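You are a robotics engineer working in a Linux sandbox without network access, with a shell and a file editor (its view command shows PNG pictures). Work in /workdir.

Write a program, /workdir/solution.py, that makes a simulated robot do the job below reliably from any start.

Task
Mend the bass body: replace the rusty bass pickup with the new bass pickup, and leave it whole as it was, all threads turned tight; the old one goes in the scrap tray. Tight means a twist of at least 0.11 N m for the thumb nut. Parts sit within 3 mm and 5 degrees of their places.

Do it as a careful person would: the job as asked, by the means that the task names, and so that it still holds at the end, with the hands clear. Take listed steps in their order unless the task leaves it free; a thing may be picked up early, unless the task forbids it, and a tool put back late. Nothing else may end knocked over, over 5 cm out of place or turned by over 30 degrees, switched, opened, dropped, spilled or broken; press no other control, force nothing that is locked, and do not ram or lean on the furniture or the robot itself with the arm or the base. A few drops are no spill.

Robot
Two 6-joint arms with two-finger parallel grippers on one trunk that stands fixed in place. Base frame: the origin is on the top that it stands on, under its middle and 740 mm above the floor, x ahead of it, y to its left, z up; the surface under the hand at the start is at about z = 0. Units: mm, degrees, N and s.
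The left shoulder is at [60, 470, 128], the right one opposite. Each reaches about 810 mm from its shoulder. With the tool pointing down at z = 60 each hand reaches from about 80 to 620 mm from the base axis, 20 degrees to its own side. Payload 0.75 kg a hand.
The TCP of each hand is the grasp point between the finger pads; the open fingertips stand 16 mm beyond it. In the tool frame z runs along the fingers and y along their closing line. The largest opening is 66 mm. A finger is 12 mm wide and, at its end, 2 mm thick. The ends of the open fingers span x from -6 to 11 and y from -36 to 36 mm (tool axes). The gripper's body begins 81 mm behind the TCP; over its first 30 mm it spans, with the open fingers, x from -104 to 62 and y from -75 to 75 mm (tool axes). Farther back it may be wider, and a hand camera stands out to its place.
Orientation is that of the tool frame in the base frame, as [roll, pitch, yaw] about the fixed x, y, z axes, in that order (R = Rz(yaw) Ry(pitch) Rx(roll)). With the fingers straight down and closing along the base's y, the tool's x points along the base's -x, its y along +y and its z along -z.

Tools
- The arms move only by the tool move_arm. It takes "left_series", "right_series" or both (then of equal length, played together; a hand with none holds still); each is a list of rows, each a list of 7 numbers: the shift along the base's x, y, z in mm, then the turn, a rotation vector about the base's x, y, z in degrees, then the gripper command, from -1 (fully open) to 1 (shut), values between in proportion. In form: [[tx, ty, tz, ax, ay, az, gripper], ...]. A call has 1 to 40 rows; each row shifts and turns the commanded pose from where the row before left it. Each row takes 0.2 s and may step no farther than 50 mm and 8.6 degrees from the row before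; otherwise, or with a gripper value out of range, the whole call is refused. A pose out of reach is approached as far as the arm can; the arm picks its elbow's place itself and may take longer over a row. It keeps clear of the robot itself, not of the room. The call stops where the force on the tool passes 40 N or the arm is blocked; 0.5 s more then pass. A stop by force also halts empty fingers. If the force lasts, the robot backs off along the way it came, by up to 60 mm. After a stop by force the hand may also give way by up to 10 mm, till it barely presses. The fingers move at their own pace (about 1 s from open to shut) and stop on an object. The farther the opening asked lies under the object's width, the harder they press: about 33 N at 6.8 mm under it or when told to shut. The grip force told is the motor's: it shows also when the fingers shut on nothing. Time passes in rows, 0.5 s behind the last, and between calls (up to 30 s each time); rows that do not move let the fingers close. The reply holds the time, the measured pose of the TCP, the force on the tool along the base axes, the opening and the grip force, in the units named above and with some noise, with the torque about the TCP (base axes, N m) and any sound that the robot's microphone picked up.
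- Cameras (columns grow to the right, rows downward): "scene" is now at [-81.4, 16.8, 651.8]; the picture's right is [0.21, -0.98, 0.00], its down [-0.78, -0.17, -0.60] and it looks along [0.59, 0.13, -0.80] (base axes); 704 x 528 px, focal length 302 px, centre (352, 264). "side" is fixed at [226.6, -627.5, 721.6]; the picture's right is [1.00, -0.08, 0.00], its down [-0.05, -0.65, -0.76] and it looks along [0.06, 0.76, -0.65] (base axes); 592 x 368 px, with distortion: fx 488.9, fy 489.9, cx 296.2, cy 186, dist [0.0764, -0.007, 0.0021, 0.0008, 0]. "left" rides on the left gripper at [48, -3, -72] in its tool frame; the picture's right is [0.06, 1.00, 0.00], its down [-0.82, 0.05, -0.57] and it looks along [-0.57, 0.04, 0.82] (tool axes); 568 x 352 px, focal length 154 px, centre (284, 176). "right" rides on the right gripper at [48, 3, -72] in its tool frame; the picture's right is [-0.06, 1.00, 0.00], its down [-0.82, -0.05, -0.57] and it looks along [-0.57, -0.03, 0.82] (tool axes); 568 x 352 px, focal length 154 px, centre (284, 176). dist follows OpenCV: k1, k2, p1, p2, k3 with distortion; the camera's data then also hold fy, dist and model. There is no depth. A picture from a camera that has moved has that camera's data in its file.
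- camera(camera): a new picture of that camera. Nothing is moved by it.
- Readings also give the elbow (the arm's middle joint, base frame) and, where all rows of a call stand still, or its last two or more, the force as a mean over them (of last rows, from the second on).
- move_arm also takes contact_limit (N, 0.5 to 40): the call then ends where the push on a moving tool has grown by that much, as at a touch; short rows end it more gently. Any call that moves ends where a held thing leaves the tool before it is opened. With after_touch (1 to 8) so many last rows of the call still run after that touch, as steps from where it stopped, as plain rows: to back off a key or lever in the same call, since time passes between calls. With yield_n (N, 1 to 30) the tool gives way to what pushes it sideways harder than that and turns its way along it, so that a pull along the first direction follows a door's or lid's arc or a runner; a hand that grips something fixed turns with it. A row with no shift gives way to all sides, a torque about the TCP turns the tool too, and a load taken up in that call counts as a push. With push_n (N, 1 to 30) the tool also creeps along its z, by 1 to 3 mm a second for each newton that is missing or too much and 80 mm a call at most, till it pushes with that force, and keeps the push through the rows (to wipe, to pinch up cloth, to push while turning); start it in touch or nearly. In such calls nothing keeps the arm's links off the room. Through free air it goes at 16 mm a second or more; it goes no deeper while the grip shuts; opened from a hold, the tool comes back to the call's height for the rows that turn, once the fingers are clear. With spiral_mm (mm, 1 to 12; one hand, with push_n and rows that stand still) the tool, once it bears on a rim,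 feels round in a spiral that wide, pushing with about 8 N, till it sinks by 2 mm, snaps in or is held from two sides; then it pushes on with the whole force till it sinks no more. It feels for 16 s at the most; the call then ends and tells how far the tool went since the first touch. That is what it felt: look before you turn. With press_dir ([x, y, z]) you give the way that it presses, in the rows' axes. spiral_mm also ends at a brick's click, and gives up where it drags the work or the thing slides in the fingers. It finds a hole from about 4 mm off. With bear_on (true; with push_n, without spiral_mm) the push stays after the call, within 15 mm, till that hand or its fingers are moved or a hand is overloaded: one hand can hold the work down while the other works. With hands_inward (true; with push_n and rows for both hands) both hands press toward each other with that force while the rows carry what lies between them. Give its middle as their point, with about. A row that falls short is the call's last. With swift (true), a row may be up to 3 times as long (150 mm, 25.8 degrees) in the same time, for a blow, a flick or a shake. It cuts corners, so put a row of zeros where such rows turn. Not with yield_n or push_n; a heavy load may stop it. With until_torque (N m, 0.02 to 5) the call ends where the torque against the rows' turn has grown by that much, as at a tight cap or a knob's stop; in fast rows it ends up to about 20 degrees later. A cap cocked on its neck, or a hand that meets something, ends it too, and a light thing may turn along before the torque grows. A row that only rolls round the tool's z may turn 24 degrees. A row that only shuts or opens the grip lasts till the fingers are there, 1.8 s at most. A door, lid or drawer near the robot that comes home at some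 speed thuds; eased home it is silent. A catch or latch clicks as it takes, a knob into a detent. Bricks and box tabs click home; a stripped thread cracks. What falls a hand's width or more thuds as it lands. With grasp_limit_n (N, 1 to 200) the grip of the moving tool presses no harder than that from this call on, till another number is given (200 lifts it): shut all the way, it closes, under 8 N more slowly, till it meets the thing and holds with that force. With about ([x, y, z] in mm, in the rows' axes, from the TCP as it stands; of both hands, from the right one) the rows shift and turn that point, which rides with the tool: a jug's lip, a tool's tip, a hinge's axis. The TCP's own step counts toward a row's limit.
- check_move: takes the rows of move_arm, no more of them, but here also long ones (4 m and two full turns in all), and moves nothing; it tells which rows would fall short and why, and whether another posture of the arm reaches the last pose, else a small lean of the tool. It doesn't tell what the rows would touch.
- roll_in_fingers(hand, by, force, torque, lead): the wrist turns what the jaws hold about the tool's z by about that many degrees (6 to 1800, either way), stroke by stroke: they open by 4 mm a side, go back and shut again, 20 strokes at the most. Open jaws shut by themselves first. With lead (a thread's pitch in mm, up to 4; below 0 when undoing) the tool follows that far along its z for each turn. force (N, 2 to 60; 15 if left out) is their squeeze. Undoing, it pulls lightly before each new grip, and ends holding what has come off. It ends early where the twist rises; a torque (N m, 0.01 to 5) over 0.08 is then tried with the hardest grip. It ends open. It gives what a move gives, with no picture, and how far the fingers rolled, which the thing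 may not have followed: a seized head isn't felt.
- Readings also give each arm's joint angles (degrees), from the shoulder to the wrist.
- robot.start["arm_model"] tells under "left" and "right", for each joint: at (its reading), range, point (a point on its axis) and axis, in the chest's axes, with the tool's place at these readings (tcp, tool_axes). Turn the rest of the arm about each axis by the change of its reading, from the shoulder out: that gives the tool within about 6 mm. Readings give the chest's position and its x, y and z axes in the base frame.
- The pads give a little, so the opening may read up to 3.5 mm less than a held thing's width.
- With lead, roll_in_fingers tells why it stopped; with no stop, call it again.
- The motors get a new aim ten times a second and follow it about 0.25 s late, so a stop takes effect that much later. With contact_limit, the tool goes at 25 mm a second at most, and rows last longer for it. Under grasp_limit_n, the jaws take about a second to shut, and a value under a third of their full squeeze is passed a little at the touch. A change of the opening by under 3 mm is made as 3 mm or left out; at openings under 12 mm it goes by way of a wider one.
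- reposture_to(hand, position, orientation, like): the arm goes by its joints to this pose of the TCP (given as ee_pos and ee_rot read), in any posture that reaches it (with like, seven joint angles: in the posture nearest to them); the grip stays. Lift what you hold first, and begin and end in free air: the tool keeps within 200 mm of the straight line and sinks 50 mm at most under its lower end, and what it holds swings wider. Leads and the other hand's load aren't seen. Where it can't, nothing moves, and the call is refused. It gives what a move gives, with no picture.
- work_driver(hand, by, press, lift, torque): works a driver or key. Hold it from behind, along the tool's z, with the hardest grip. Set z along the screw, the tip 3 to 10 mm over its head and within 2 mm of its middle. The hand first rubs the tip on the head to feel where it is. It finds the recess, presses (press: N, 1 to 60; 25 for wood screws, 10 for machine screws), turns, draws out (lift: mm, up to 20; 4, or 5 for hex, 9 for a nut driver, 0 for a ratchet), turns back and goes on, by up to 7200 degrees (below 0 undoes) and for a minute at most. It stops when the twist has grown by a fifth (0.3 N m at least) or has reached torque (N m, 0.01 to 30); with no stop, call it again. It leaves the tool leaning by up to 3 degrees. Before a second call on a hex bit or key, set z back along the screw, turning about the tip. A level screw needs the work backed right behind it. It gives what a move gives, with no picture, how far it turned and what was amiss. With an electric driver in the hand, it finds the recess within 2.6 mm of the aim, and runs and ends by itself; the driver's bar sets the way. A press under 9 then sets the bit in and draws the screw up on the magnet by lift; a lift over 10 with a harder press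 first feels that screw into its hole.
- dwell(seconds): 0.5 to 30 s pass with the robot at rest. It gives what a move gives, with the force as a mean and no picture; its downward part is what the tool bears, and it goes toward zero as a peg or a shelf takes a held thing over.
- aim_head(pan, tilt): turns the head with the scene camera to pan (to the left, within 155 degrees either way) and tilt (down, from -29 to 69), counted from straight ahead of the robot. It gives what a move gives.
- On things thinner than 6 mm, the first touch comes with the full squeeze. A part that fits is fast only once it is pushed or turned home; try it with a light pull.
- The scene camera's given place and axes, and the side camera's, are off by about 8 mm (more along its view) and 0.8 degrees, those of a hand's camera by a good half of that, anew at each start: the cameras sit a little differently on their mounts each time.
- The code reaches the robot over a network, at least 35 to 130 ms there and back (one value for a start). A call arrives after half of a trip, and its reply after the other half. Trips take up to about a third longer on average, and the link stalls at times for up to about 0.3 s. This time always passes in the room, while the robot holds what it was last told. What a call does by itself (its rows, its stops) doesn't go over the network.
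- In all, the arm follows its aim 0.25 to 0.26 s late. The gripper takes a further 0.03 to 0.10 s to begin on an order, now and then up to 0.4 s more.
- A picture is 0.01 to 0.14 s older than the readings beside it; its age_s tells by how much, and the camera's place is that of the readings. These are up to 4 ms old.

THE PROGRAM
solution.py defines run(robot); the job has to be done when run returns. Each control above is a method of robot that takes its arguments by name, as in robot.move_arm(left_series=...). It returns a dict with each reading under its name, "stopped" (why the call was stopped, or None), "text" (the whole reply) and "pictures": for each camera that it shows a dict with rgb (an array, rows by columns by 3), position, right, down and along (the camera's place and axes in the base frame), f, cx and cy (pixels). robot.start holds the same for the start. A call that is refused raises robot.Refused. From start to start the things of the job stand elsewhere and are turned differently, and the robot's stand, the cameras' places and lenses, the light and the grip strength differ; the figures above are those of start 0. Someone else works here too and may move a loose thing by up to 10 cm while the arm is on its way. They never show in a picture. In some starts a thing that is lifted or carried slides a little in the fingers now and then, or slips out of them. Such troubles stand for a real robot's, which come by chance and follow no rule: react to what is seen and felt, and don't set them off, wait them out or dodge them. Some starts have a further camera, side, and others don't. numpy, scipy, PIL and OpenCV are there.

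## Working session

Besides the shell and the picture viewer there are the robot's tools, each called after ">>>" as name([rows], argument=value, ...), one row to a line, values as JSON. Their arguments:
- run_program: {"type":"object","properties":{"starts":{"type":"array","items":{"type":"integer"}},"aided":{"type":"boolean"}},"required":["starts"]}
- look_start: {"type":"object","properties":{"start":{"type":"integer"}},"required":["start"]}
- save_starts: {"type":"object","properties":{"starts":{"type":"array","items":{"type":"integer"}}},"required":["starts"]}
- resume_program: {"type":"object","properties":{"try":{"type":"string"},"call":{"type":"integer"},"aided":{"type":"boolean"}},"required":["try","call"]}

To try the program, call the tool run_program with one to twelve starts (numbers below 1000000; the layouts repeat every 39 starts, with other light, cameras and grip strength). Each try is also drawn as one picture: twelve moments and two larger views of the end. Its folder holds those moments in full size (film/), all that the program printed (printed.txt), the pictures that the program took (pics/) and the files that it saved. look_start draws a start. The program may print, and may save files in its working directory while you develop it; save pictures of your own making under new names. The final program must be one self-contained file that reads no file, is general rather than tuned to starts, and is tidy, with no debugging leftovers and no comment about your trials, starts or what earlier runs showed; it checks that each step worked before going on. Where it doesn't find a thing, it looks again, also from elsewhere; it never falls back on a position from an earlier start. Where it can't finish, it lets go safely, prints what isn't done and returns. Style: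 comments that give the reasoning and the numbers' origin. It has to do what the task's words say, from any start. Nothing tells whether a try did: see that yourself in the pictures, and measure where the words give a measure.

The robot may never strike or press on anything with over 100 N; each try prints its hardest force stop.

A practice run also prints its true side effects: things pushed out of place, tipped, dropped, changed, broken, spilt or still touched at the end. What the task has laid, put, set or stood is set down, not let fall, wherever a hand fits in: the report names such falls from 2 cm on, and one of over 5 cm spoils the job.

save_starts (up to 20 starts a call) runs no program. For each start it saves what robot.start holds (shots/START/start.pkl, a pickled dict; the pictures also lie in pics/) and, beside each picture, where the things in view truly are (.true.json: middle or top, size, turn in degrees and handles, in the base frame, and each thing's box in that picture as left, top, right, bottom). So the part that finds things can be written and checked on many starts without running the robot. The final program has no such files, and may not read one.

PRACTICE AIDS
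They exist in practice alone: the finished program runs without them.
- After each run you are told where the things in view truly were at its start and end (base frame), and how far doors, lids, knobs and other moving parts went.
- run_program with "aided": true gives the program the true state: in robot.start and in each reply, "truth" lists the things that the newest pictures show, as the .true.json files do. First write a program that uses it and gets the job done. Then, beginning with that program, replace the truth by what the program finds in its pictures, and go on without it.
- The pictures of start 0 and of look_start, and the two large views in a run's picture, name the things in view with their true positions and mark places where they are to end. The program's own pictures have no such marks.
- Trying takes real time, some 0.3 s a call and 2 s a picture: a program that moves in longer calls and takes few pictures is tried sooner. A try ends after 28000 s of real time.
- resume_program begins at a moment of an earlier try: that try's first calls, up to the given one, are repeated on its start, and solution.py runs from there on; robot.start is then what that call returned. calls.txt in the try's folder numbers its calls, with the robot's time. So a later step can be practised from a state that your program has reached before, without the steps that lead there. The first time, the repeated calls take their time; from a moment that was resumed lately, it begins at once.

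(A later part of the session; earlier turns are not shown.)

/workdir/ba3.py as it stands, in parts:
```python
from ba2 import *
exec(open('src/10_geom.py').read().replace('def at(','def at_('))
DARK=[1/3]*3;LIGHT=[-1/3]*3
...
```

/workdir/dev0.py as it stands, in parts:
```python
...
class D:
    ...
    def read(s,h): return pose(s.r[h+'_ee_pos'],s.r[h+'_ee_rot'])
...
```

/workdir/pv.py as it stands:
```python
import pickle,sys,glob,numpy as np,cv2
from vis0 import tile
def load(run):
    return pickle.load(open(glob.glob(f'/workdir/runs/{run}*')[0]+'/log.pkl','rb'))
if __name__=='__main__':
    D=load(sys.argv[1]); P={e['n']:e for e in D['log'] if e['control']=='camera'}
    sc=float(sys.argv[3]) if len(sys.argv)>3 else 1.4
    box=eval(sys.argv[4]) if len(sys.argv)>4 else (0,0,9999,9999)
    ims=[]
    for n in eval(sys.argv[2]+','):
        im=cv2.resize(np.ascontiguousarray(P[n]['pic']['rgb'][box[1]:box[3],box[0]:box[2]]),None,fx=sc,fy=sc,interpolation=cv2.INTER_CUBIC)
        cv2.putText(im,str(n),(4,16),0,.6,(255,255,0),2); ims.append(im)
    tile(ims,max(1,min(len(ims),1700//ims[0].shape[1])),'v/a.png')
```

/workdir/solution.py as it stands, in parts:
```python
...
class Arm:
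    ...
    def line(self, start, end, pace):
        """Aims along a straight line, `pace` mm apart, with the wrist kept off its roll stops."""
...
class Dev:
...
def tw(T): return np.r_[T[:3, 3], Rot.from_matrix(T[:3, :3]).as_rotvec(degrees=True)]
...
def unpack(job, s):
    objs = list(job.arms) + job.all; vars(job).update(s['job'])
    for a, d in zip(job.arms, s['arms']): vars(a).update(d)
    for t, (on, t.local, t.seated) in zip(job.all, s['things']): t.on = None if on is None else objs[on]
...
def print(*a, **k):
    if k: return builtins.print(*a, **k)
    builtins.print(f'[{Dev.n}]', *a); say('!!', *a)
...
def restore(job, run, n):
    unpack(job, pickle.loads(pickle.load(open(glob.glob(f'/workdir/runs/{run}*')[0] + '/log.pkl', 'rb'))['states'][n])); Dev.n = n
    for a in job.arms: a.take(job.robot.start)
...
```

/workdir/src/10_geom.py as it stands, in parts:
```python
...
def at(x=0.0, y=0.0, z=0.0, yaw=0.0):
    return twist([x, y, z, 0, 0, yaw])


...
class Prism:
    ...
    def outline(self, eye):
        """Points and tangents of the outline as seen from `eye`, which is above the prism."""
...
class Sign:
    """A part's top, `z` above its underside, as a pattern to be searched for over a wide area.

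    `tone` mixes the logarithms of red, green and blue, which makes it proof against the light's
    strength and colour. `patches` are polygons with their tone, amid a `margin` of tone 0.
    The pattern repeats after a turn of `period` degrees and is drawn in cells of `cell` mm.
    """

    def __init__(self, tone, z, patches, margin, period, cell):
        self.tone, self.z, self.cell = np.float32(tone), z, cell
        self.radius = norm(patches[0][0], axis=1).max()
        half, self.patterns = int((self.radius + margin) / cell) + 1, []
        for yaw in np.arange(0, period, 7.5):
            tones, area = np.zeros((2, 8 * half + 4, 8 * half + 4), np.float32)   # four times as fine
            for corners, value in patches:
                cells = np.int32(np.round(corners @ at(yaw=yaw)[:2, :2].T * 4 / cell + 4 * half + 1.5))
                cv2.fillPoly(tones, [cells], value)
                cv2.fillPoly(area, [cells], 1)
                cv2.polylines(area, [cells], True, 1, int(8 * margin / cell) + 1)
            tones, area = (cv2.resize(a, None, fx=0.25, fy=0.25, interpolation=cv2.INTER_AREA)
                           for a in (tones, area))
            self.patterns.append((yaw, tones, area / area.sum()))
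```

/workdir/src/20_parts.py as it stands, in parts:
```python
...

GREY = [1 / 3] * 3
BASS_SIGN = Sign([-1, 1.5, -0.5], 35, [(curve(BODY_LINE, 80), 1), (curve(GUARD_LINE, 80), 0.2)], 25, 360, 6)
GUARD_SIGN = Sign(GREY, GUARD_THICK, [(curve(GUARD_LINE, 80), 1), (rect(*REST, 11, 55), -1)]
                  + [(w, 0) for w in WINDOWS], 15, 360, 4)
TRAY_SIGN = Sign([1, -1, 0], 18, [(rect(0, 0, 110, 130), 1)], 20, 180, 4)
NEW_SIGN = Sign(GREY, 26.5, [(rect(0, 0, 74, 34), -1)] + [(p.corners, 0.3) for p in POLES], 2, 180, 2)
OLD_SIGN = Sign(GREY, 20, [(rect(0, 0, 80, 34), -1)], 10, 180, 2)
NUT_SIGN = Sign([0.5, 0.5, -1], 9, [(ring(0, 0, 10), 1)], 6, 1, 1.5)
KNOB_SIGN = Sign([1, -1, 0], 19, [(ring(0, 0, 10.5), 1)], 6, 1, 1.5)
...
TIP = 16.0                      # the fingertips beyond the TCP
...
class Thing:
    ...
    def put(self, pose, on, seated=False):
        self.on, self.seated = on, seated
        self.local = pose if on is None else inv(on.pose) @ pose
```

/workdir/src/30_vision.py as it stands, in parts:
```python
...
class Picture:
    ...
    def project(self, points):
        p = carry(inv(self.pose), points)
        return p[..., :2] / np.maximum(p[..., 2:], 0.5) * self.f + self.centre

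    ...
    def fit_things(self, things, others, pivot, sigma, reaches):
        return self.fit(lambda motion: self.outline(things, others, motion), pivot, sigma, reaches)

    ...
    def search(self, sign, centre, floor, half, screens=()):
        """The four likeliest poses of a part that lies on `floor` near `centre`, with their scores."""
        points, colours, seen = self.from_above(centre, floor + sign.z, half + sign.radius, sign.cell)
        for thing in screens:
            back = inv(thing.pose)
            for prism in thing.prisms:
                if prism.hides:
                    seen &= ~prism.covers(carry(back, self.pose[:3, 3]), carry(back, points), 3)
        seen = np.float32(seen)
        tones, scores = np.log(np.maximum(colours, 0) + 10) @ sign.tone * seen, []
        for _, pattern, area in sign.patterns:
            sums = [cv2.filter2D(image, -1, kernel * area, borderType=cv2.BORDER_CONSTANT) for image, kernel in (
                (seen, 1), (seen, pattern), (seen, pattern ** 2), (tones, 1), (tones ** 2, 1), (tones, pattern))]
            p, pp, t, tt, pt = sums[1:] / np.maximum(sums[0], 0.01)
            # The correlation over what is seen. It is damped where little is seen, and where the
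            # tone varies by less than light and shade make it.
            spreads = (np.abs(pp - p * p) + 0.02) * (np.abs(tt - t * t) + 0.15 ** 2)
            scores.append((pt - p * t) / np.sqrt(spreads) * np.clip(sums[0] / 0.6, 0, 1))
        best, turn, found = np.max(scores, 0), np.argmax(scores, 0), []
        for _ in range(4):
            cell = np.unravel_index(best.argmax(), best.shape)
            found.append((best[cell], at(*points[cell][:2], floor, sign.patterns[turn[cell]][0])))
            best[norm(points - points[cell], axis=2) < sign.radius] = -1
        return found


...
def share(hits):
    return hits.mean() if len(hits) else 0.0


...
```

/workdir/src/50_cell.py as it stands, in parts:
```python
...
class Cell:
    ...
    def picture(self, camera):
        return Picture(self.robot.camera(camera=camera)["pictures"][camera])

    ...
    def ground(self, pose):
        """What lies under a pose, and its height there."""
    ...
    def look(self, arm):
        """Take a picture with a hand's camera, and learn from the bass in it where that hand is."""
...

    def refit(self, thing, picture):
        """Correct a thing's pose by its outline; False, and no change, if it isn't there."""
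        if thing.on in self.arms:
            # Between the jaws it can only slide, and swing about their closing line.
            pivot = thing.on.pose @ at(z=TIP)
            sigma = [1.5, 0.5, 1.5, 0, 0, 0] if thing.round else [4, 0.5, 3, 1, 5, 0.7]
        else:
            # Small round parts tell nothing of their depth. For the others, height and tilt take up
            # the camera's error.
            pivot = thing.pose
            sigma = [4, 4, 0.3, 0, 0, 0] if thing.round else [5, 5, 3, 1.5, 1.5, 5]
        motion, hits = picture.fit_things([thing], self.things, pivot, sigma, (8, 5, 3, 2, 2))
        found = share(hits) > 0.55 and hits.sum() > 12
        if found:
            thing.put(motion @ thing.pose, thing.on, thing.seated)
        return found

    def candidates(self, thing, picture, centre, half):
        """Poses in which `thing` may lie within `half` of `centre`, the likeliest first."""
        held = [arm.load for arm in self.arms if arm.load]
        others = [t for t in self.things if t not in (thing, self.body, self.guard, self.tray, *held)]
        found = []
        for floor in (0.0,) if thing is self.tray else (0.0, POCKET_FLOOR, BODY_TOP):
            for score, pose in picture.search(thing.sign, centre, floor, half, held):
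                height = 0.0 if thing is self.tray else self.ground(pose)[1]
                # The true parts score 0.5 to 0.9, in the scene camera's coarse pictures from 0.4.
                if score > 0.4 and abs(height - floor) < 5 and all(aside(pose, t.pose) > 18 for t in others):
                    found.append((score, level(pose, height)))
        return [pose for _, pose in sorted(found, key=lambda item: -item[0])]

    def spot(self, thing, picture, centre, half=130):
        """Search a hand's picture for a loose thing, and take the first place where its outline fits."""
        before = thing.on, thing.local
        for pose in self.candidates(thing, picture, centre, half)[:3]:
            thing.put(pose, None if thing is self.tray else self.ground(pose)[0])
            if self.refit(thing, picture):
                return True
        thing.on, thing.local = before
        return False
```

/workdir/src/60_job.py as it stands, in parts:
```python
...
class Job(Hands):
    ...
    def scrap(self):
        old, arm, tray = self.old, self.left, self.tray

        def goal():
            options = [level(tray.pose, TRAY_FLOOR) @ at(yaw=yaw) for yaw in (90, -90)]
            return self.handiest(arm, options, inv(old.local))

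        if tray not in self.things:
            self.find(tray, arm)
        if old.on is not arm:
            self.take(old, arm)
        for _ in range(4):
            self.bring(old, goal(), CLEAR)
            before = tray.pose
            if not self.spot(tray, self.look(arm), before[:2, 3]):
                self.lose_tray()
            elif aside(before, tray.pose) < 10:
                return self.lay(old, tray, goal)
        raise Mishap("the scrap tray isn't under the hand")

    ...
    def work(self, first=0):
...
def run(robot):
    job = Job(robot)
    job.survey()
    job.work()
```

```bash
cd /workdir; awk '$1>=225 && $1<=275 || $1=="==" || $1=="!!"' runs/024_start0/trace.txt | cut -c1-170; awk '$1>=300' runs/024_start0/trace.txt | cut -c1-170 | tail -32
```

```text
== 6 (0, 'take the volume knob off')
== 32 (1, 'take a thumb nut off')
== 135 (2, 'take a thumb nut off')
225 R bring.go *[-0.4 -131.1 56.1|0.5 -0.4 59.8] F[-2 -3 -1] M0.01 g16.6 
226 R hover.go *[1.6 -128.5 35.8|-0.1 -0.9 60.3] F[0 0 2] M-0.03 g16.6 
227   look [-1.0 -0.1 0.4 0.5 -0.2 -0.1] 197/231 
227   refit thumb nut [-0.1 0.1 -0.3 0.0 0.0 0.0] 20/24 
228 R hover.settle *[1.2 -129.2 32.5|-1.0 -1.2 60.0] F[3 3 0] M-0.01 g16.6 
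229 R lay.dip *[0.7 -129.7 28.4|-0.8 -1.0 60.0] F[-1 -3 13] M-0.01 g16.6 
230 R let_go.jaws [0.6 -131.2 33.1|-0.9 -0.3 60.1] F[0 -1 -0] M-0.01 g32.6 
231 R rise.go [0.2 -131.5 48.5|-0.8 -0.4 60.1] F[1 1 -2] M0.04 g32.6 
== 231 (3, 'lift the pickguard off')
232 R rise.go [-0.6 -132.5 73.7|-0.9 -0.4 59.9] F[1 -0 -2] M0.02 g26.6 
233 R travel.go [66.5 -5.0 69.5|0.1 0.5 89.6] F[-4 -6 -0] M0.03 g26.6 
234 R visit.go [66.9 -2.6 66.1|0.0 0.0 90.0] F[-0 -1 1] M-0.01 g26.6 
235   look [2.1 0.6 0.7 0.1 0.1 0.2] 316/337 
236 R visit.go [66.2 -2.5 45.1|0.2 0.0 90.2] F[4 5 0] M0.02 g26.6 
237   look [-0.1 -0.2 -0.2 0.1 0.0 0.0] 242/287 
238 R take.jaws [66.0 -2.7 45.1|0.2 -0.1 90.2] F[4 4 -1] M0.01 g11.3 
239 R free_spot.overview *[0.0 -0.2 40.1|-0.1 0.0 0.0] F[2 5 -0] M-0.02 g11.3 
241 R bring.go *[-1.1 -0.1 67.6|0.2 0.5 -0.2] F[2 1 -2] M0.0 g11.3 
242 R bring.go *[-234.2 -128.0 78.3|-0.3 -1.1 0.3] F[2 4 -1] M-0.02 g11.3 
243 R guard_off.go *[-236.0 -130.0 7.5|0.1 0.0 0.2] F[-0 -0 1] M-0.04 g11.3 
244 R guard_off.dip *[-236.9 -133.1 1.0|0.3 0.8 0.2] F[-0 -1 6] M0.02 g11.3 
== 244 (4, 'put the rusty pickup in the scrap tray')
245 R places_to_look.overview *[-236.9 -133.1 1.0|0.3 0.8 0.2] F[0 -1 8] M-0.01 g11.3 
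246   cand scrap tray [149 277 0 158] [357 -39 0 0] [517 -67 0 0] [345 -195 0 112]
247 L travel.go [-168.6 306.2 97.9|-0.5 0.5 0.0] F[1 -2 1] M-0.03 g32.6 
248   look [0.0 0.0 0.0 0.0 0.0 0.0] 14/42 UNSURE
248   cand scrap tray [146 278 0 158]
248   refit scrap tray [-0.5 -0.3 3.3 0.2 0.0 1.1] 61/65 
249 L travel.go [0.5 43.6 61.5|0.5 -0.6 -0.2] F[-4 5 -1] M0.01 g48.5 
250 L visit.go [0.9 40.5 58.5|0.2 -0.3 0.1] F[1 -1 1] M0.01 g48.5 
251   look [-0.6 1.4 0.0 0.0 -0.2 -0.4] 191/219 
252 L visit.go [0.4 40.8 43.8|-0.2 -0.1 0.0] F[0 -2 1] M-0.01 g48.5 
253   look [0.4 0.1 -0.3 0.1 0.1 0.0] 156/209 
254 L take.settle [1.4 40.1 44.0|-0.1 -0.1 -0.3] F[-1 -1 1] M-0.02 g48.5 
255 L take.settle [1.4 40.0 43.8|-0.1 -0.1 -0.3] F[2 -3 1] M-0.02 g48.5 
256 L take.settle [-0.9 40.7 44.3|0.4 -0.2 0.3] F[-1 3 -0] M-0.02 g48.5 
257 L take.settle [0.0 40.8 44.3|0.2 -0.2 0.1] F[-0 0 0] M0.04 g48.5 
258 L take.jaws [0.1 40.6 44.0|0.1 -0.2 0.2] F[-1 3 0] M0.01 g33.4 
259 L bring.go *[-1.3 42.4 61.4|0.4 -0.8 0.0] F[1 -2 -2] M0.0 g33.4 
260 L bring.go *[-186.5 303.0 82.0|-0.3 1.6 -111.2] F[2 -3 -1] M0.02 g33.4 
261   look [0.0 0.0 0.0 0.0 0.0 0.0] 13/50 UNSURE
261   cand scrap tray [154 286 0 68]
261   refit scrap tray [4.6 0.1 -0.4 0.7 0.0 0.9] 33/59 
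262 L bring.go *[-171.5 313.9 73.0|-0.2 0.0 -21.8] F[-0 0 -0] M0.02 g33.4 
263   look [0.0 0.0 0.0 0.0 0.0 0.0] 31/60 UNSURE
263   cand scrap tray [144 279 0 158] [332 223 0 165]
263   refit scrap tray [2.1 0.3 2.3 -0.2 0.3 0.8] 49/54 
264 L bring.go *[-184.0 308.0 73.9|-0.1 0.8 -112.0] F[2 -2 -0] M0.0 g33.4 
265   look [0.0 0.0 0.0 0.0 0.0 0.0] 6/45 UNSURE
265   cand scrap tray [155 288 0 68]
265   refit scrap tray [4.0 -2.4 -0.6 0.3 0.0 0.8] 31/54 
266 L bring.go *[-173.6 316.3 69.4|0.1 -0.6 -21.9] F[-1 -1 -0] M0.04 g33.4 
267   look [0.0 0.0 0.0 0.0 0.0 0.0] 24/56 UNSURE
267   cand scrap tray [144 279 0 158] [328 223 0 165]
267   refit scrap tray [2.2 0.3 2.5 -0.1 0.5 0.8] 47/52 
!! the scrap tray isn't under the hand; trying again
268 L rise.go *[-173.7 317.3 76.7|0.1 -0.5 -21.6] F[-0 -1 -4] M0.02 g33.4 
269 L bring.go *[-185.7 308.3 68.7|0.0 -0.2 -111.8] F[0 -0 -0] M-0.02 g33.4 
270   look [0.0 0.0 0.0 0.0 0.0 0.0] 1/35 UNSURE
270   cand scrap tray [155 288 0 68]
270   refit scrap tray [4.1 -2.0 -0.6 0.3 0.0 0.8] 30/54 
271 L bring.go *[-172.5 316.9 72.4|-0.4 0.4 -21.5] F[1 -2 -3] M0.0 g33.4 
272   look [0.0 0.0 0.0 0.0 0.0 0.0] 23/58 UNSURE
272   cand scrap tray [144 279 0 158] [332 223 0 165]
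272   refit scrap tray [2.2 0.6 2.5 -0.1 0.1 0.8] 48/53 
273 L bring.go *[-186.7 311.0 68.3|0.6 -0.5 -111.8] F[-0 1 -1] M-0.03 g33.4 
274   look [0.0 0.0 0.0 0.0 0.0 0.0] 6/28 UNSURE
274   cand scrap tray [155 288 0 68]
274   refit scrap tray [4.2 -2.4 -0.7 0.3 0.0 0.8] 30/52 
275 L bring.go *[-171.9 316.6 73.1|-0.4 0.8 -22.3] F[1 -2 -1] M0.01 g33.4 
!! the scrap tray isn't under the hand; trying again
!! the scrap tray isn't under the hand; trying again
!! the scrap tray isn't under the hand; trying again
!! the rusty pickup slipped out of the fingers; trying again
!! the rusty pickup is no longer where it was seen; trying again
302 L bring.go *[-177.9 306.2 77.6|-0.5 1.6 -112.7] F[2 -2 -1] M0.06 g33.4 
303   look [0.0 0.0 0.0 0.0 0.0 0.0] 18/61 UNSURE
303   cand scrap tray [157 287 0 68]
303   refit scrap tray [1.7 -1.2 -0.3 0.3 -0.1 0.8] 32/55 
304 L bring.go *[-172.0 317.4 71.1|-0.2 -0.2 -21.9] F[0 -0 -0] M-0.02 g33.4 
305   look [0.0 0.0 0.0 0.0 0.0 0.0] 24/59 UNSURE
305   cand scrap tray [144 279 0 158] [328 223 0 165]
305   refit scrap tray [2.0 0.7 2.6 0.1 0.3 0.9] 47/52 
306 L bring.go *[-185.3 311.4 69.6|0.2 -0.4 -111.3] F[0 1 -1] M0.01 g0.0 stopped in row 17 (left hand): the held thing left the tool!
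307 L back_off.jaws [-185.3 311.2 85.6|0.0 -0.4 -111.7] F[1 -0 -0] M0.0 g31.9 
308 L rise.go [-185.1 311.9 90.1|-0.1 -0.4 -111.7] F[0 -1 -2] M0.01 g31.9 
309 L travel.go [-170.8 310.2 88.2|0.2 -1.5 -0.5] F[-1 2 -2] M0.04 g49.0 
310   look [0.0 0.0 0.0 0.0 0.0 0.0] 11/28 UNSURE
310   cand rusty pickup [94 427 0 53] [142 229 4 158] [150 329 4 158] [186 219 0 172]
310   refit rusty pickup [0.0 0.0 0.0 0.0 0.0 0.0] 1/47 FAILED
310   refit rusty pickup [0.0 0.0 0.0 0.0 0.0 0.0] 30/57 FAILED
310   refit rusty pickup [0.0 0.0 0.0 0.0 0.0 0.0] 28/81 FAILED
311 L travel.go [-83.0 311.6 182.1|0.2 -0.8 -0.6] F[-2 2 -3] M0.0 g49.0 
312 R places_to_look.overview *[-237.1 -132.7 0.8|0.2 0.7 0.2] F[-0 2 2] M0.01 g11.3 
313   cand rusty pickup [184 319 4 158] [-16 443 0 38] [116 243 4 158]
314 L travel.go [-130.9 347.8 93.2|-0.6 0.2 0.0] F[3 -2 1] M0.0 g49.0 
315   look [0.0 0.0 0.0 0.0 0.0 0.0] 28/50 UNSURE
315   cand rusty pickup [111 454 0 90] [179 316 4 158] [141 226 4 165]
315   refit rusty pickup [0.0 0.0 0.0 0.0 0.0 0.0] 3/25 FAILED
315   refit rusty pickup [0.0 0.0 0.0 0.0 0.0 0.0] 43/92 FAILED
315   refit rusty pickup [1.3 7.8 -0.3 2.1 2.8 -5.9] 35/48 
316 L travel.go [-189.0 263.6 73.7|2.9 -2.6 -21.2] F[0 3 0] M0.03 g49.0 
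317 L visit.go [-187.4 262.9 40.9|2.5 -2.0 -21.2] F[0 0 2] M-0.02 g49.0 
318   look [0.0 0.0 0.0 0.0 0.0 0.0] 71/134 UNSURE
318   refit rusty pickup [0.0 0.0 0.0 0.0 0.0 0.0] 36/87 FAILED
319 L back_off.jaws [-187.4 263.4 39.7|2.6 -2.4 -21.2] F[-0 0 1] M0.02 g59.0 
320 L rise.go [-187.3 263.8 69.7|2.5 -2.1 -21.1] F[0 -0 -1] M0.01 g59.0 
```

```bash
cd /workdir; python3 pv.py 024 248,261,263,310,315,318 1.0
```

```text
(no output)
```

View /workdir/v/a.png

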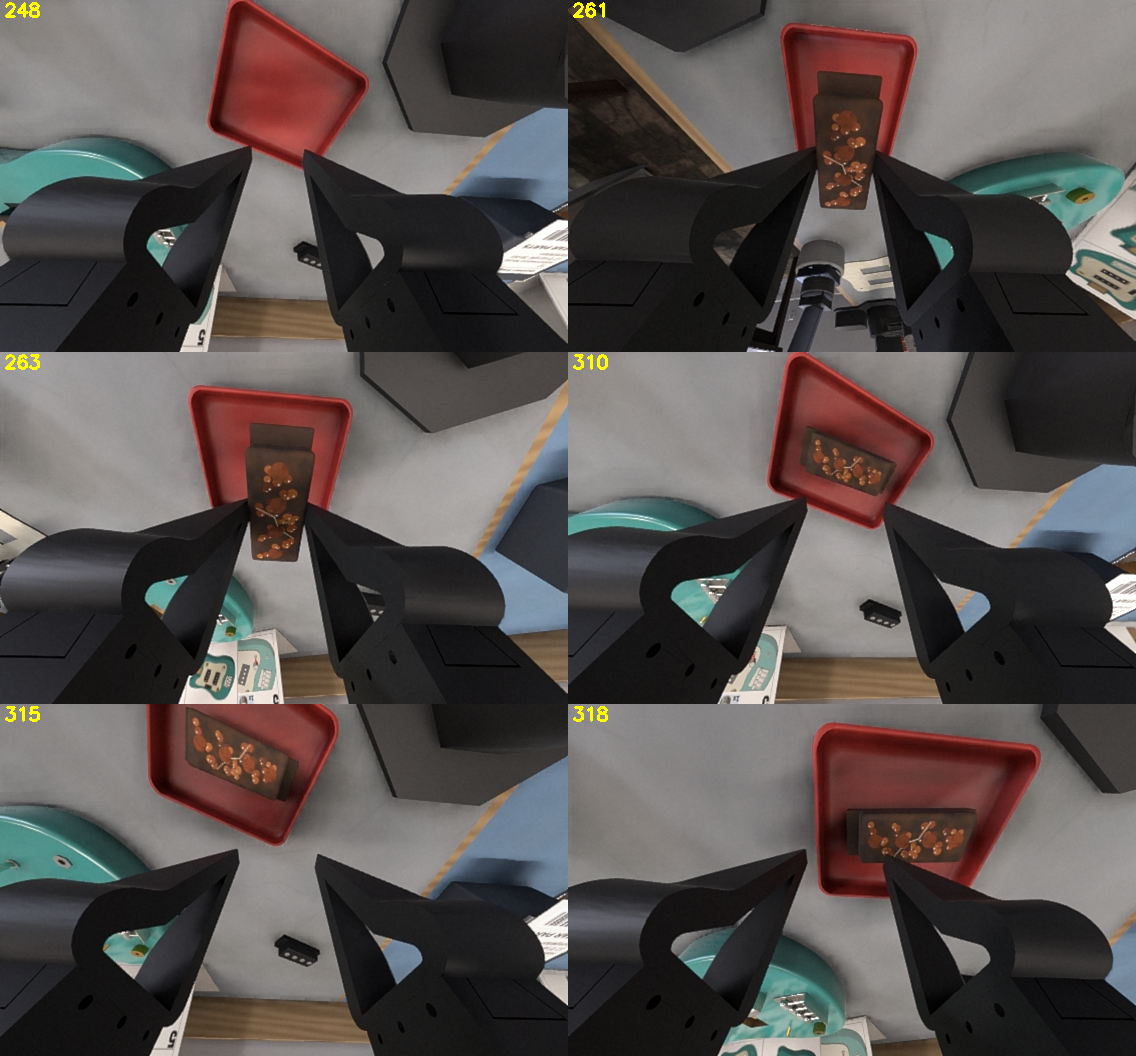

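```bash
cd /workdir; python3 - <<'E'
p='src/10_geom.py'; s=open(p).read()
s=s.replace('''    `tone` mixes the logarithms of red, green and blue, which makes it proof against the light's
    strength and colour. `patches` are polygons with their tone, amid a `margin` of tone 0.''','''    `tone` mixes the logarithms of red, green, blue and the brightest of them, which makes it proof
    against the light's strength and colour. `patches` are polygons with their tone, amid a `margin` of 0.''')
open(p,'w').write(s)
p='src/20_parts.py'; s=open(p).read()
s=s.replace('GREY = [1 / 3] * 3','GREY, LIGHT = [1 / 3, 1 / 3, 1 / 3, 0], [0, 0, 0, 1]')
s=s.replace('Sign([-1, 1.5, -0.5],','Sign([-1, 1.5, -0.5, 0],').replace('Sign([1, -1, 0],','Sign([1, -1, 0, 0],').replace('Sign([0.5, 0.5, -1],','Sign([0.5, 0.5, -1, 0],')
s=s.replace('OLD_SIGN = Sign(GREY, 20,','OLD_SIGN = Sign(LIGHT, 20,')
open(p,'w').write(s)
p='src/30_vision.py'; s=open(p).read()
s=s.replace('''        tones, scores = np.log(np.maximum(colours, 0) + 10) @ sign.tone * seen, []''','''        tones, scores = np.log(np.dstack([colours, colours.max(2)]) + 10) @ sign.tone * seen, []''')
open(p,'w').write(s)
p='src/50_cell.py'; s=open(p).read()
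a=s.index('    def refit(self'); b=s.index('    def candidates')
s=s[:a]+'''    def refit(self, thing, picture):
        """Correct a thing's pose by its outline; the share of it that fits, or 0 and no change."""
        reaches = 8, 5, 3, 2, 2
        if thing.on in self.arms:
            # Between the jaws it can only slide, and swing about their closing line.
            pivot = thing.on.pose @ at(z=TIP)
            sigma = [1.5, 0.5, 1.5, 0, 0, 0] if thing.round else [4, 0.5, 3, 1, 5, 0.7]
        elif thing is self.tray:
            pivot, sigma, reaches = thing.pose, [10, 10, 3, 1, 1, 5], (22, 14, *reaches)
        else:
            # Small round parts tell nothing of their depth. For the others, height and tilt take up
            # the camera's error.
            pivot = thing.pose
            sigma = [4, 4, 0.3, 0, 0, 0] if thing.round else [5, 5, 3, 1.5, 1.5, 5]
        motion, hits = picture.fit_things([thing], self.things, pivot, sigma, reaches)
        if share(hits) < (0.7 if thing is self.tray else 0.55) or hits.sum() < 13:
            return 0.0
        thing.put(motion @ thing.pose, thing.on, thing.seated)
        return share(hits)

'''+s[b:]
a=s.index('    def spot(self')
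s=s[:a]+'''    def spot(self, thing, picture, centre, half=130):
        """Search a hand's picture for a loose thing, and take the place where its outline fits best."""
        poses = self.candidates(thing, picture, centre, half)[:3]
        if thing is self.tray:      # with its far half hidden, its sides are easily mixed up
            poses += [pose @ at(yaw=90) for pose in poses[:1]]
        fits = [(0.01, thing.on, thing.local)]
        for pose in poses:
            thing.put(pose, None if thing is self.tray else self.ground(pose)[0])
            fits.append((self.refit(thing, picture), thing.on, thing.local))
        fit, thing.on, thing.local = max(fits, key=lambda item: item[0])
        return fit > 0.5
'''
open(p,'w').write(s)
p='src/60_job.py'; s=open(p).read()
s=s.replace('''            before = tray.pose
            if not self.spot(tray, self.look(arm), before[:2, 3]):''','''            before, picture = tray.pose, self.look(arm)
            if not self.refit(tray, picture) and not self.spot(tray, picture, before[:2, 3]):''')
open(p,'w').write(s)
E
cat > dev/r.py <<'E'
def exp(j,L,R):
    restore(j,'024_start0',244); j.work(4)
E
./build.sh dev/r.py
cat > off.py <<'E'
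"""offline: rebuild job state + picture n of a run.  j,arm,P = state('024_start0',310)"""
import sys; sys.path.insert(0,'/workdir')
import pickle,glob,numpy as np,cv2
import solution as S
from solution import *
from vis0 import tile
Dev.out=sys.stdout
_c={}
def load(run):
    if run not in _c: _c[run]=pickle.load(open(glob.glob(f'/workdir/runs/{run}*')[0]+'/log.pkl','rb'))
    return _c[run]
class Rb: pass
def state(run,n):
    D=load(run); r=Rb(); r.start=D['start']; j=Job(r)
    e=[e for e in D['log'] if e['n']==n][0]
    unpack(j,pickle.loads(D['states'][n-1])); Dev.n=n
    r.camera=lambda camera: dict(pictures={camera:e['pic']},truth=e.get('truth'))
    if e['camera']=='scene': return j,None,j.picture('scene')
    arm=j.arms[e['camera']=='right']
    return j,arm,j.look(arm)
def show(j,P,things=None,scale=2,box=None):
    im=cv2.resize(np.uint8(P.rgb),None,fx=scale,fy=scale,interpolation=cv2.INTER_CUBIC)
    pts,_,_=P.outline(things or j.things,j.things,np.eye(4))
    for u,v in (P.project(pts)+.5)*scale: cv2.circle(im,(int(u),int(v)),1,(0,255,0),-1)
    if box: im=im[int(box[1]*scale):int(box[3]*scale),int(box[0]*scale):int(box[2]*scale)]
    return np.ascontiguousarray(im)
E
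cat > /tmp/t6.py <<'E'
import sys; sys.path.insert(0,'/workdir')
from off import *
for n in (261,263,265,274):
    j,a,P=state('024',n); print(j.spot(j.tray,P,j.tray.pose[:2,3]), tw(j.tray.pose))
for n in (310,315):
    j,a,P=state('024',n); print(j.spot(j.old,P,j.tray.pose[:2,3]), tw(j.old.pose))
E
python3 /tmp/t6.py
```

```text
262   look [0.0 0.0 0.0 0.0 0.0 0.0] 13/50 UNSURE
262   cand scrap tray [154 286 0 68]
262   refit scrap tray [-2.1 6.4 -25.4 0.5 0.0 0.9] 49/64 
262   refit scrap tray [-7.4 -6.5 3.5 0.4 -0.1 0.9] 48/52 
[262] True [147.  279.9   3.5  -0.   -0.6 158.4]
!! True [147.  279.9   3.5  -0.   -0.6 158.4]
264   look [0.0 0.0 0.0 0.0 0.0 0.0] 31/60 UNSURE
264   cand scrap tray [144 279 0 158] [332 223 0 165]
264   refit scrap tray [2.1 0.3 2.3 -0.1 0.2 0.8] 49/54 
264   refit scrap tray [0.0 0.0 0.0 0.0 0.0 0.0] 0/36 FAILED
264   refit scrap tray [14.3 -3.2 25.8 0.0 0.5 0.8] 41/46 
[264] True [145.8 279.6   2.3   0.3   0.2 158.3]
!! True [145.8 279.6   2.3   0.3   0.2 158.3]
266   look [0.0 0.0 0.0 0.0 0.0 0.0] 6/45 UNSURE
266   cand scrap tray [155 288 0 68]
266   refit scrap tray [-3.1 3.3 -24.3 0.3 0.1 0.8] 50/61 
266   refit scrap tray [-7.8 -9.0 3.4 0.1 0.1 0.8] 45/49 
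[266] True [146.9 279.5   3.4   0.2  -0.1 158.3]
!! True [146.9 279.5   3.4   0.2  -0.1 158.3]
275   look [0.0 0.0 0.0 0.0 0.0 0.0] 6/28 UNSURE
275   cand scrap tray [155 288 0 68]
275   refit scrap tray [-2.8 3.3 -24.0 0.4 -0.1 0.8] 49/57 
275   refit scrap tray [-7.7 -8.9 2.9 0.3 -0.2 0.8] 44/48 
[275] True [146.9 279.6   2.9  -0.1  -0.5 158.3]
!! True [146.9 279.6   2.9  -0.1  -0.5 158.3]
311   look [0.0 0.0 0.0 0.0 0.0 0.0] 11/28 UNSURE
311   cand rusty pickup [94 426 0 53] [142 230 4 158]
311   refit rusty pickup [0.0 0.0 0.0 0.0 0.0 0.0] 1/47 FAILED
311   refit rusty pickup [0.0 0.0 0.0 0.0 0.0 0.0] 30/57 FAILED
[311] False [ 145.9  280.7    4.    -0.    -0.  -111.1]
!! False [ 145.9  280.7    4.    -0.    -0.  -111.1]
316   look [0.0 0.0 0.0 0.0 0.0 0.0] 28/50 UNSURE
316   cand rusty pickup [232 132 0 38] [140 228 4 165] [124 434 0 142] [178 314 4 158]
316   refit rusty pickup [0.0 0.0 0.0 0.0 0.0 0.0] 11/51 FAILED
316   refit rusty pickup [2.1 7.9 1.9 0.0 2.5 -8.1] 40/49 
316   refit rusty pickup [0.0 0.0 0.0 0.0 0.0 0.0] 5/47 FAILED
[316] True [142.3 235.9   5.9   3.5   0.4 156.9]
!! True [142.3 235.9   5.9   3.5   0.4 156.9]
```

>>> resume_program(try="024_start0", call=244, aided=true)

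```text
start 0: the program crashed; ended at 431 s after 0 calls; force stops 0; side effects: bass guard is still touched; picture: runs/025_start0/film.png
truly, at the start (base frame, mm): bass pickguard middle [326.0, -40.0, 49.0], turned -90.0 degrees; bass pickup middle [335.0, -70.0, 42.0], turned -90.0 degrees; bass pickup middle [438.0, 366.0, 14.0], turned -31.0 degrees; thumb nut middle [403.0, 51.0, 48.0], turned -90.0 degrees; thumb nut middle [263.0, -107.0, 48.0], turned -90.0 degrees; volume knob middle [253.0, 43.0, 53.0], turned -90.0 degrees; rusty bass pickup middle [335.0, 10.0, 42.0], turned -90.0 degrees; scrap tray top [145.0, 277.0, 4.0], turned 159.0 degrees; bass body middle [336.0, -22.0, 27.0], turned -90.0 degrees; scrap tray middle [145.0, 277.0, 12.0], turned 159.0 degrees; bushing nut middle [275.0, -275.0, 20.0], turned -90.0 degrees; bushing nut middle [225.0, -275.0, 20.0], turned -90.0 degrees; string retainer middle [321.0, -275.0, 14.0], turned -180.0 degrees; parts board middle [295.0, -305.0, 10.0], turned -90.0 degrees; string nut middle [365.0, -305.0, 18.0], turned 0.0 degrees; bushing nut middle [275.0, -330.0, 20.0], turned -90.0 degrees
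truly, at the end (base frame, mm): bass pickguard middle [89.0, -177.0, 9.0], turned -89.0 degrees; bass pickup middle [334.0, -71.0, 42.0], turned -89.0 degrees; bass pickup middle [438.0, 366.0, 14.0], turned -31.0 degrees; thumb nut middle [402.0, 104.0, 46.0], turned 152.0 degrees; thumb nut middle [337.0, -161.0, 34.0], turned 175.0 degrees; volume knob middle [271.0, 106.0, 50.0], turned -89.0 degrees; rusty bass pickup middle [333.0, 9.0, 42.0], turned -89.0 degrees; scrap tray top [145.0, 277.0, 4.0], turned 159.0 degrees; bushing nut middle [225.0, -275.0, 20.0], turned -90.0 degrees; bushing nut middle [225.0, -330.0, 20.0], turned -90.0 degrees; parts board middle [295.0, -305.0, 10.0], turned -90.0 degrees; string retainer middle [321.0, -275.0, 14.0], turned -180.0 degrees; scrap tray middle [145.0, 277.0, 12.0], turned 159.0 degrees; bass body middle [334.0, -23.0, 27.0], turned -89.0 degrees; string nut middle [365.0, -305.0, 18.0], turned 0.0 degrees; shipping label middle [280.0, 620.0, 75.0], turned -90.0 degrees
steps at 244
Traceback (most recent call last):
  File "solution.py", line 1394, in run
    if 'exp' in globals(): j = Job(robot); exp(j, *j.arms)
                                           ~~~^^^^^^^^^^^^
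  File "solution.py", line 1400, in exp
    restore(j,'024_start0',244); j.work(4)
                                 ~~~~~~^^^
  File "solution.py", line 1316, in work
    self.attempt(arm, step, *arguments)
    ~~~~~~~~~~~~^^^^^^^^^^^^^^^^^^^^^^^
  File "solution.py", line 1379, in dattempt
    say('==', Dev.n, self.stage); Dev.marks.append(Dev.n); return _attempt(self, arm, step, *a)
                                                                  ~~~~~~~~^^^^^^^^^^^^^^^^^^^^^
  File "solution.py", line 995, in attempt
    return step(*arguments)
  File "solution.py", line 1172, in scrap
    self.find(tray, arm)
    ~~~~~~~~~^^^^^^^^^^^
  File "solution.py", line 894, in find
    for place in self.places_to_look(thing, arm):
                 ~~~~~~~~~~~~~~~~~~~^^^^^^^^^^^^
  File "solution.py", line 886, in places_to_look
    yield from self.candidates(thing, self.overview(centre), centre, half)[:3]
                                      ~~~~~~~~~~~~~^^^^^^^^
  File "solution.py", line 736, in overview
    eye = self.robot.start["pictures"]["scene"]["position"]
          ~~~~~~~~~~~~~~~~~~~~~~~~~~~~^^^^^^^^^
KeyError: 'scene'
```

```bash
cd /workdir; python3 - <<'E'
import pickle
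D=pickle.load(open('runs/024_start0/log.pkl','rb'))
for e in D['log']:
    tr=e.get('truth') if e['control']=='camera' else e['r'].get('truth')
    if tr and 236<e['n']<266:
        if e['n']==240: print(tr[0] if isinstance(tr,list) else tr)
        print(e['n'],e['control'],[(t.get('middle')) for t in tr if 'knob' in str(t.get('name'))])
E
python3 pv.py 024 240,246,248,251,253,261 1.0
```

```text
237 camera [None]
238 move_arm [None]
239 aim_head [None]
{'name': 'bass pickguard', 'centre': [325.0, -41.0, 49.0], 'size': [224.0, 197.0, 18.0], 'yaw': -89.0, 'tilt': 0, 'foot_top_z': [40.0, 58.0]}
240 camera [None]
241 move_arm [None]
242 move_arm [None]
243 move_arm [None]
244 move_arm [None]
245 aim_head [None]
246 camera [None]
247 move_arm [None]
248 camera [None]
249 move_arm [None]
250 move_arm [None]
251 camera [None]
252 move_arm [None]
253 camera [None]
254 move_arm [None]
255 move_arm [None]
256 move_arm [None]
257 move_arm [None]
258 move_arm [None]
259 move_arm [None]
260 move_arm [None]
261 camera [None]
262 move_arm [None]
263 camera [None]
264 move_arm [None]
265 camera [None]
```

View /workdir/v/a.png

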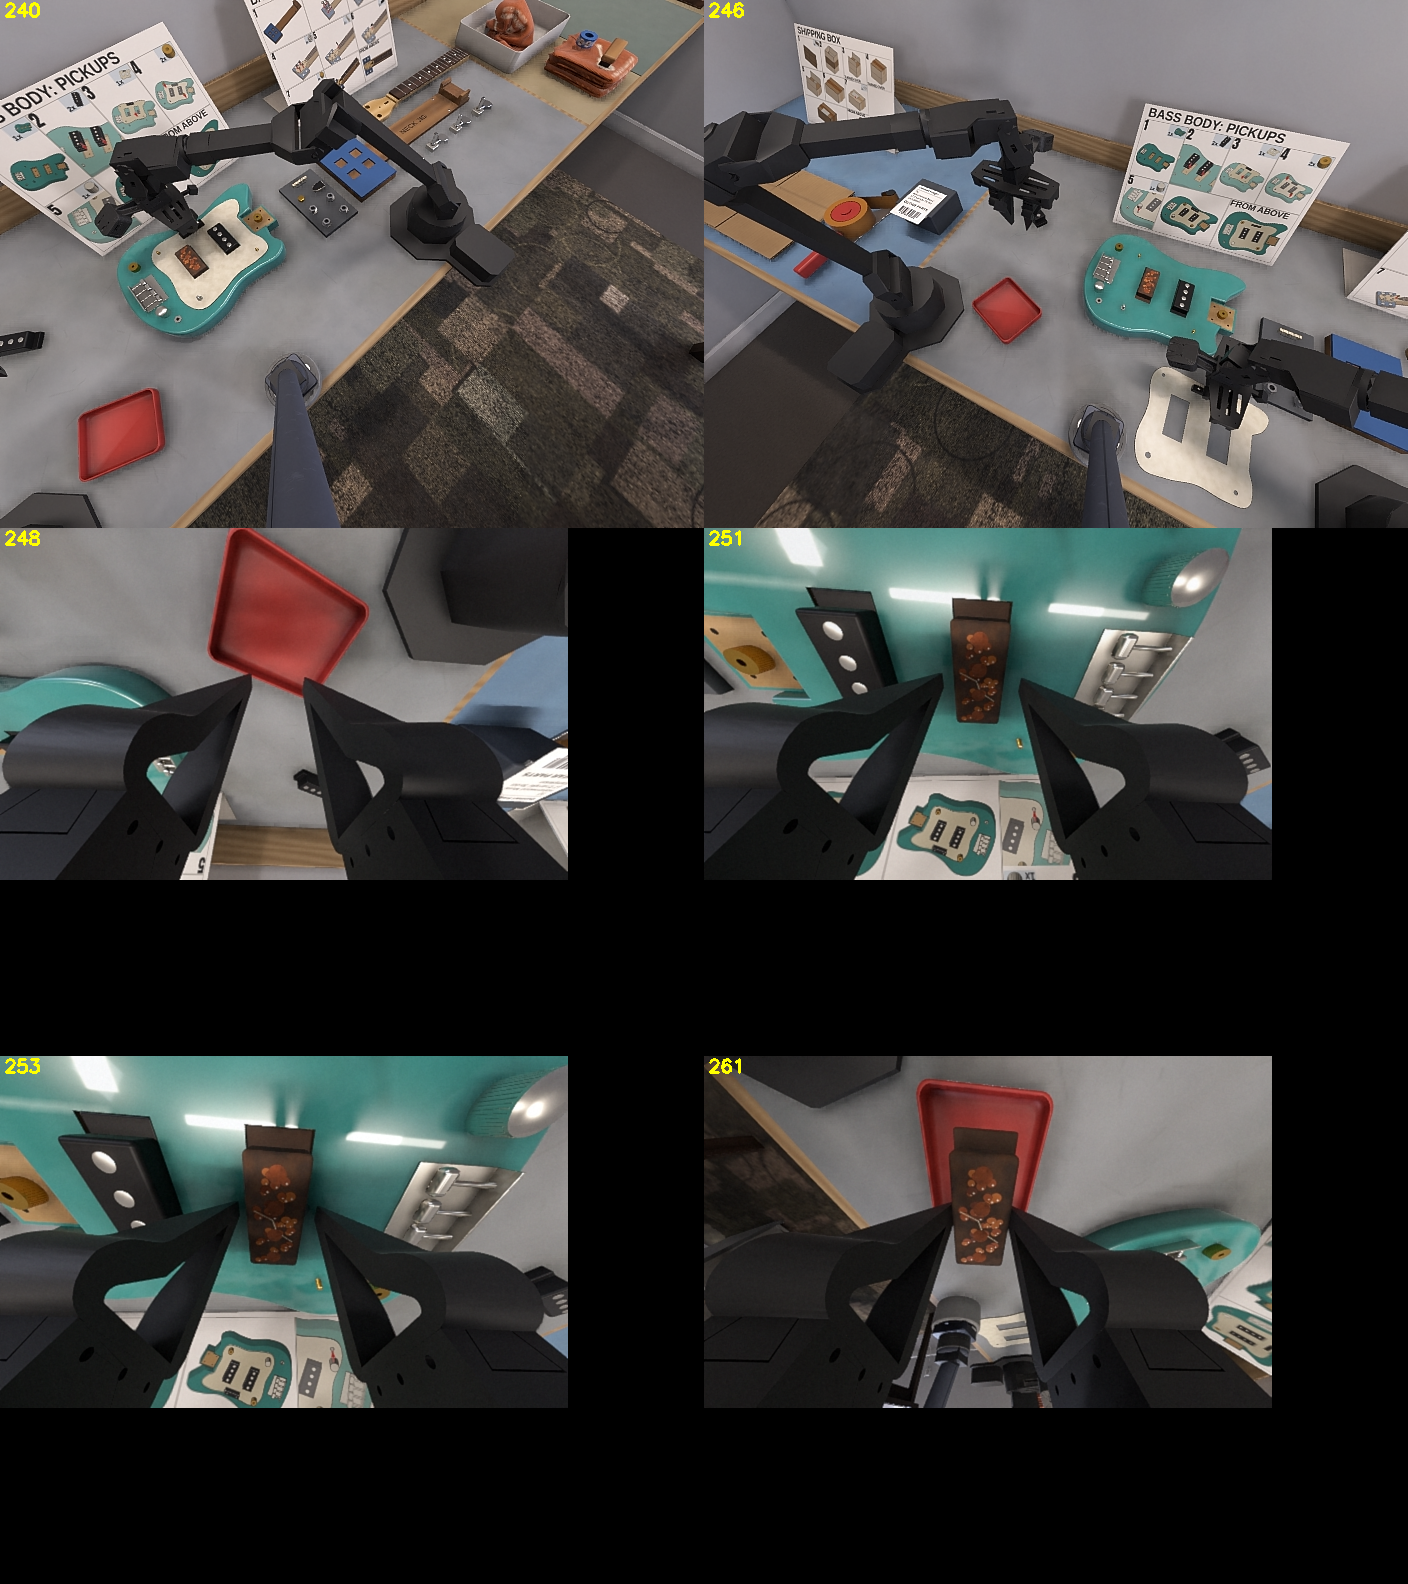

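```bash
cd /workdir; python3 - <<'E'
import pickle
D=pickle.load(open('runs/024_start0/log.pkl','rb'))
last=None
for e in D['log']:
    tr=e.get('truth') if e['control']=='camera' else e['r'].get('truth')
    if tr and 236<e['n']:
        k=[(t['centre'],t['yaw'],t['tilt']) for t in tr if 'knob' in t['name']]
        if k!=last: print(e['n'],e['control'],k)
        last=k
E
python3 pv.py 024 261,305,313 1.2
```

```text
237 camera [([271.0, 107.0, 50.0], -89.0, 0)]
241 move_arm [([271.0, 106.0, 50.0], -89.0, 0)]
259 move_arm [([271.0, 107.0, 50.0], -89.0, 0)]
298 move_arm [([283.0, 71.0, 50.0], -136.0, 0)]
```

```bash
cd /workdir; awk '$1>=295 && $1<=302' runs/024_start0/trace.txt | cut -c1-170; grep -n "travel.go\|bring.go\|rise.go" runs/024_start0/trace.txt | awk '{print $3,$4,$5,$6}' | awk -F'|' '{print $1}' | awk '{printf "%s:%s ", $1,$NF} END{print ""}'
```

```text
295 L rise.go *[-173.7 319.2 77.1|-0.2 -0.2 -22.0] F[0 1 -4] M-0.03 g33.4 
296 L bring.go *[-186.7 309.4 69.9|0.3 0.0 -111.8] F[1 0 -0] M0.02 g33.4 
297   look [0.0 0.0 0.0 0.0 0.0 0.0] 6/32 UNSURE
297   cand scrap tray [154 288 0 68]
297   refit scrap tray [0.0 0.0 0.0 0.0 0.0 0.0] 29/54 FAILED
298 L bring.go *[1.0 125.0 59.6|0.4 -0.6 -0.6] F[-3 4 -1] M-0.05 g33.4 
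299 R lose_tray.overview *[-237.2 -132.8 0.7|0.2 0.8 0.2] F[1 0 8] M0.03 g11.3 
300   cand scrap tray [152 278 0 158]
301 L bring.go *[1.1 124.8 64.8|0.2 -0.4 -0.1] F[2 -4 -2] M0.03 g33.4 
302 L bring.go *[-177.9 306.2 77.6|-0.5 1.6 -112.7] F[2 -2 -1] M0.06 g33.4 
travel.go:186.7 travel.go:137.3 travel.go:190.2 travel.go:129.0 travel.go:71.5 travel.go:95.9 travel.go:190.1 bring.go:65.1 rise.go:64.8 rise.go:73.5 travel.go:72.5 rise.go:60.9 rise.go:57.6 rise.go:61.5 rise.go:60.4 rise.go:63.0 rise.go:64.0 rise.go:55.7 bring.go:59.6 rise.go:55.1 rise.go:73.1 travel.go:194.5 travel.go:69.8 rise.go:61.5 rise.go:63.0 rise.go:64.5 rise.go:66.0 rise.go:66.1 rise.go:66.6 rise.go:57.0 bring.go:56.1 rise.go:48.5 rise.go:73.7 travel.go:69.5 bring.go:67.6 bring.go:78.3 travel.go:97.9 travel.go:61.5 bring.go:61.4 bring.go:82.0 bring.go:73.0 bring.go:73.9 bring.go:69.4 rise.go:76.7 bring.go:68.7 bring.go:72.4 bring.go:68.3 bring.go:73.1 rise.go:78.8 bring.go:69.5 bring.go:71.8 bring.go:67.6 bring.go:71.1 rise.go:75.5 bring.go:68.2 bring.go:71.2 bring.go:68.5 bring.go:68.4 rise.go:77.1 bring.go:69.9 bring.go:59.6 bring.go:64.8 bring.go:77.6 bring.go:71.1 bring.go:69.6 rise.go:90.1 travel.go:88.2 travel.go:182.1 travel.go:93.2 travel.go:73.7 rise.go:69.7 
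```

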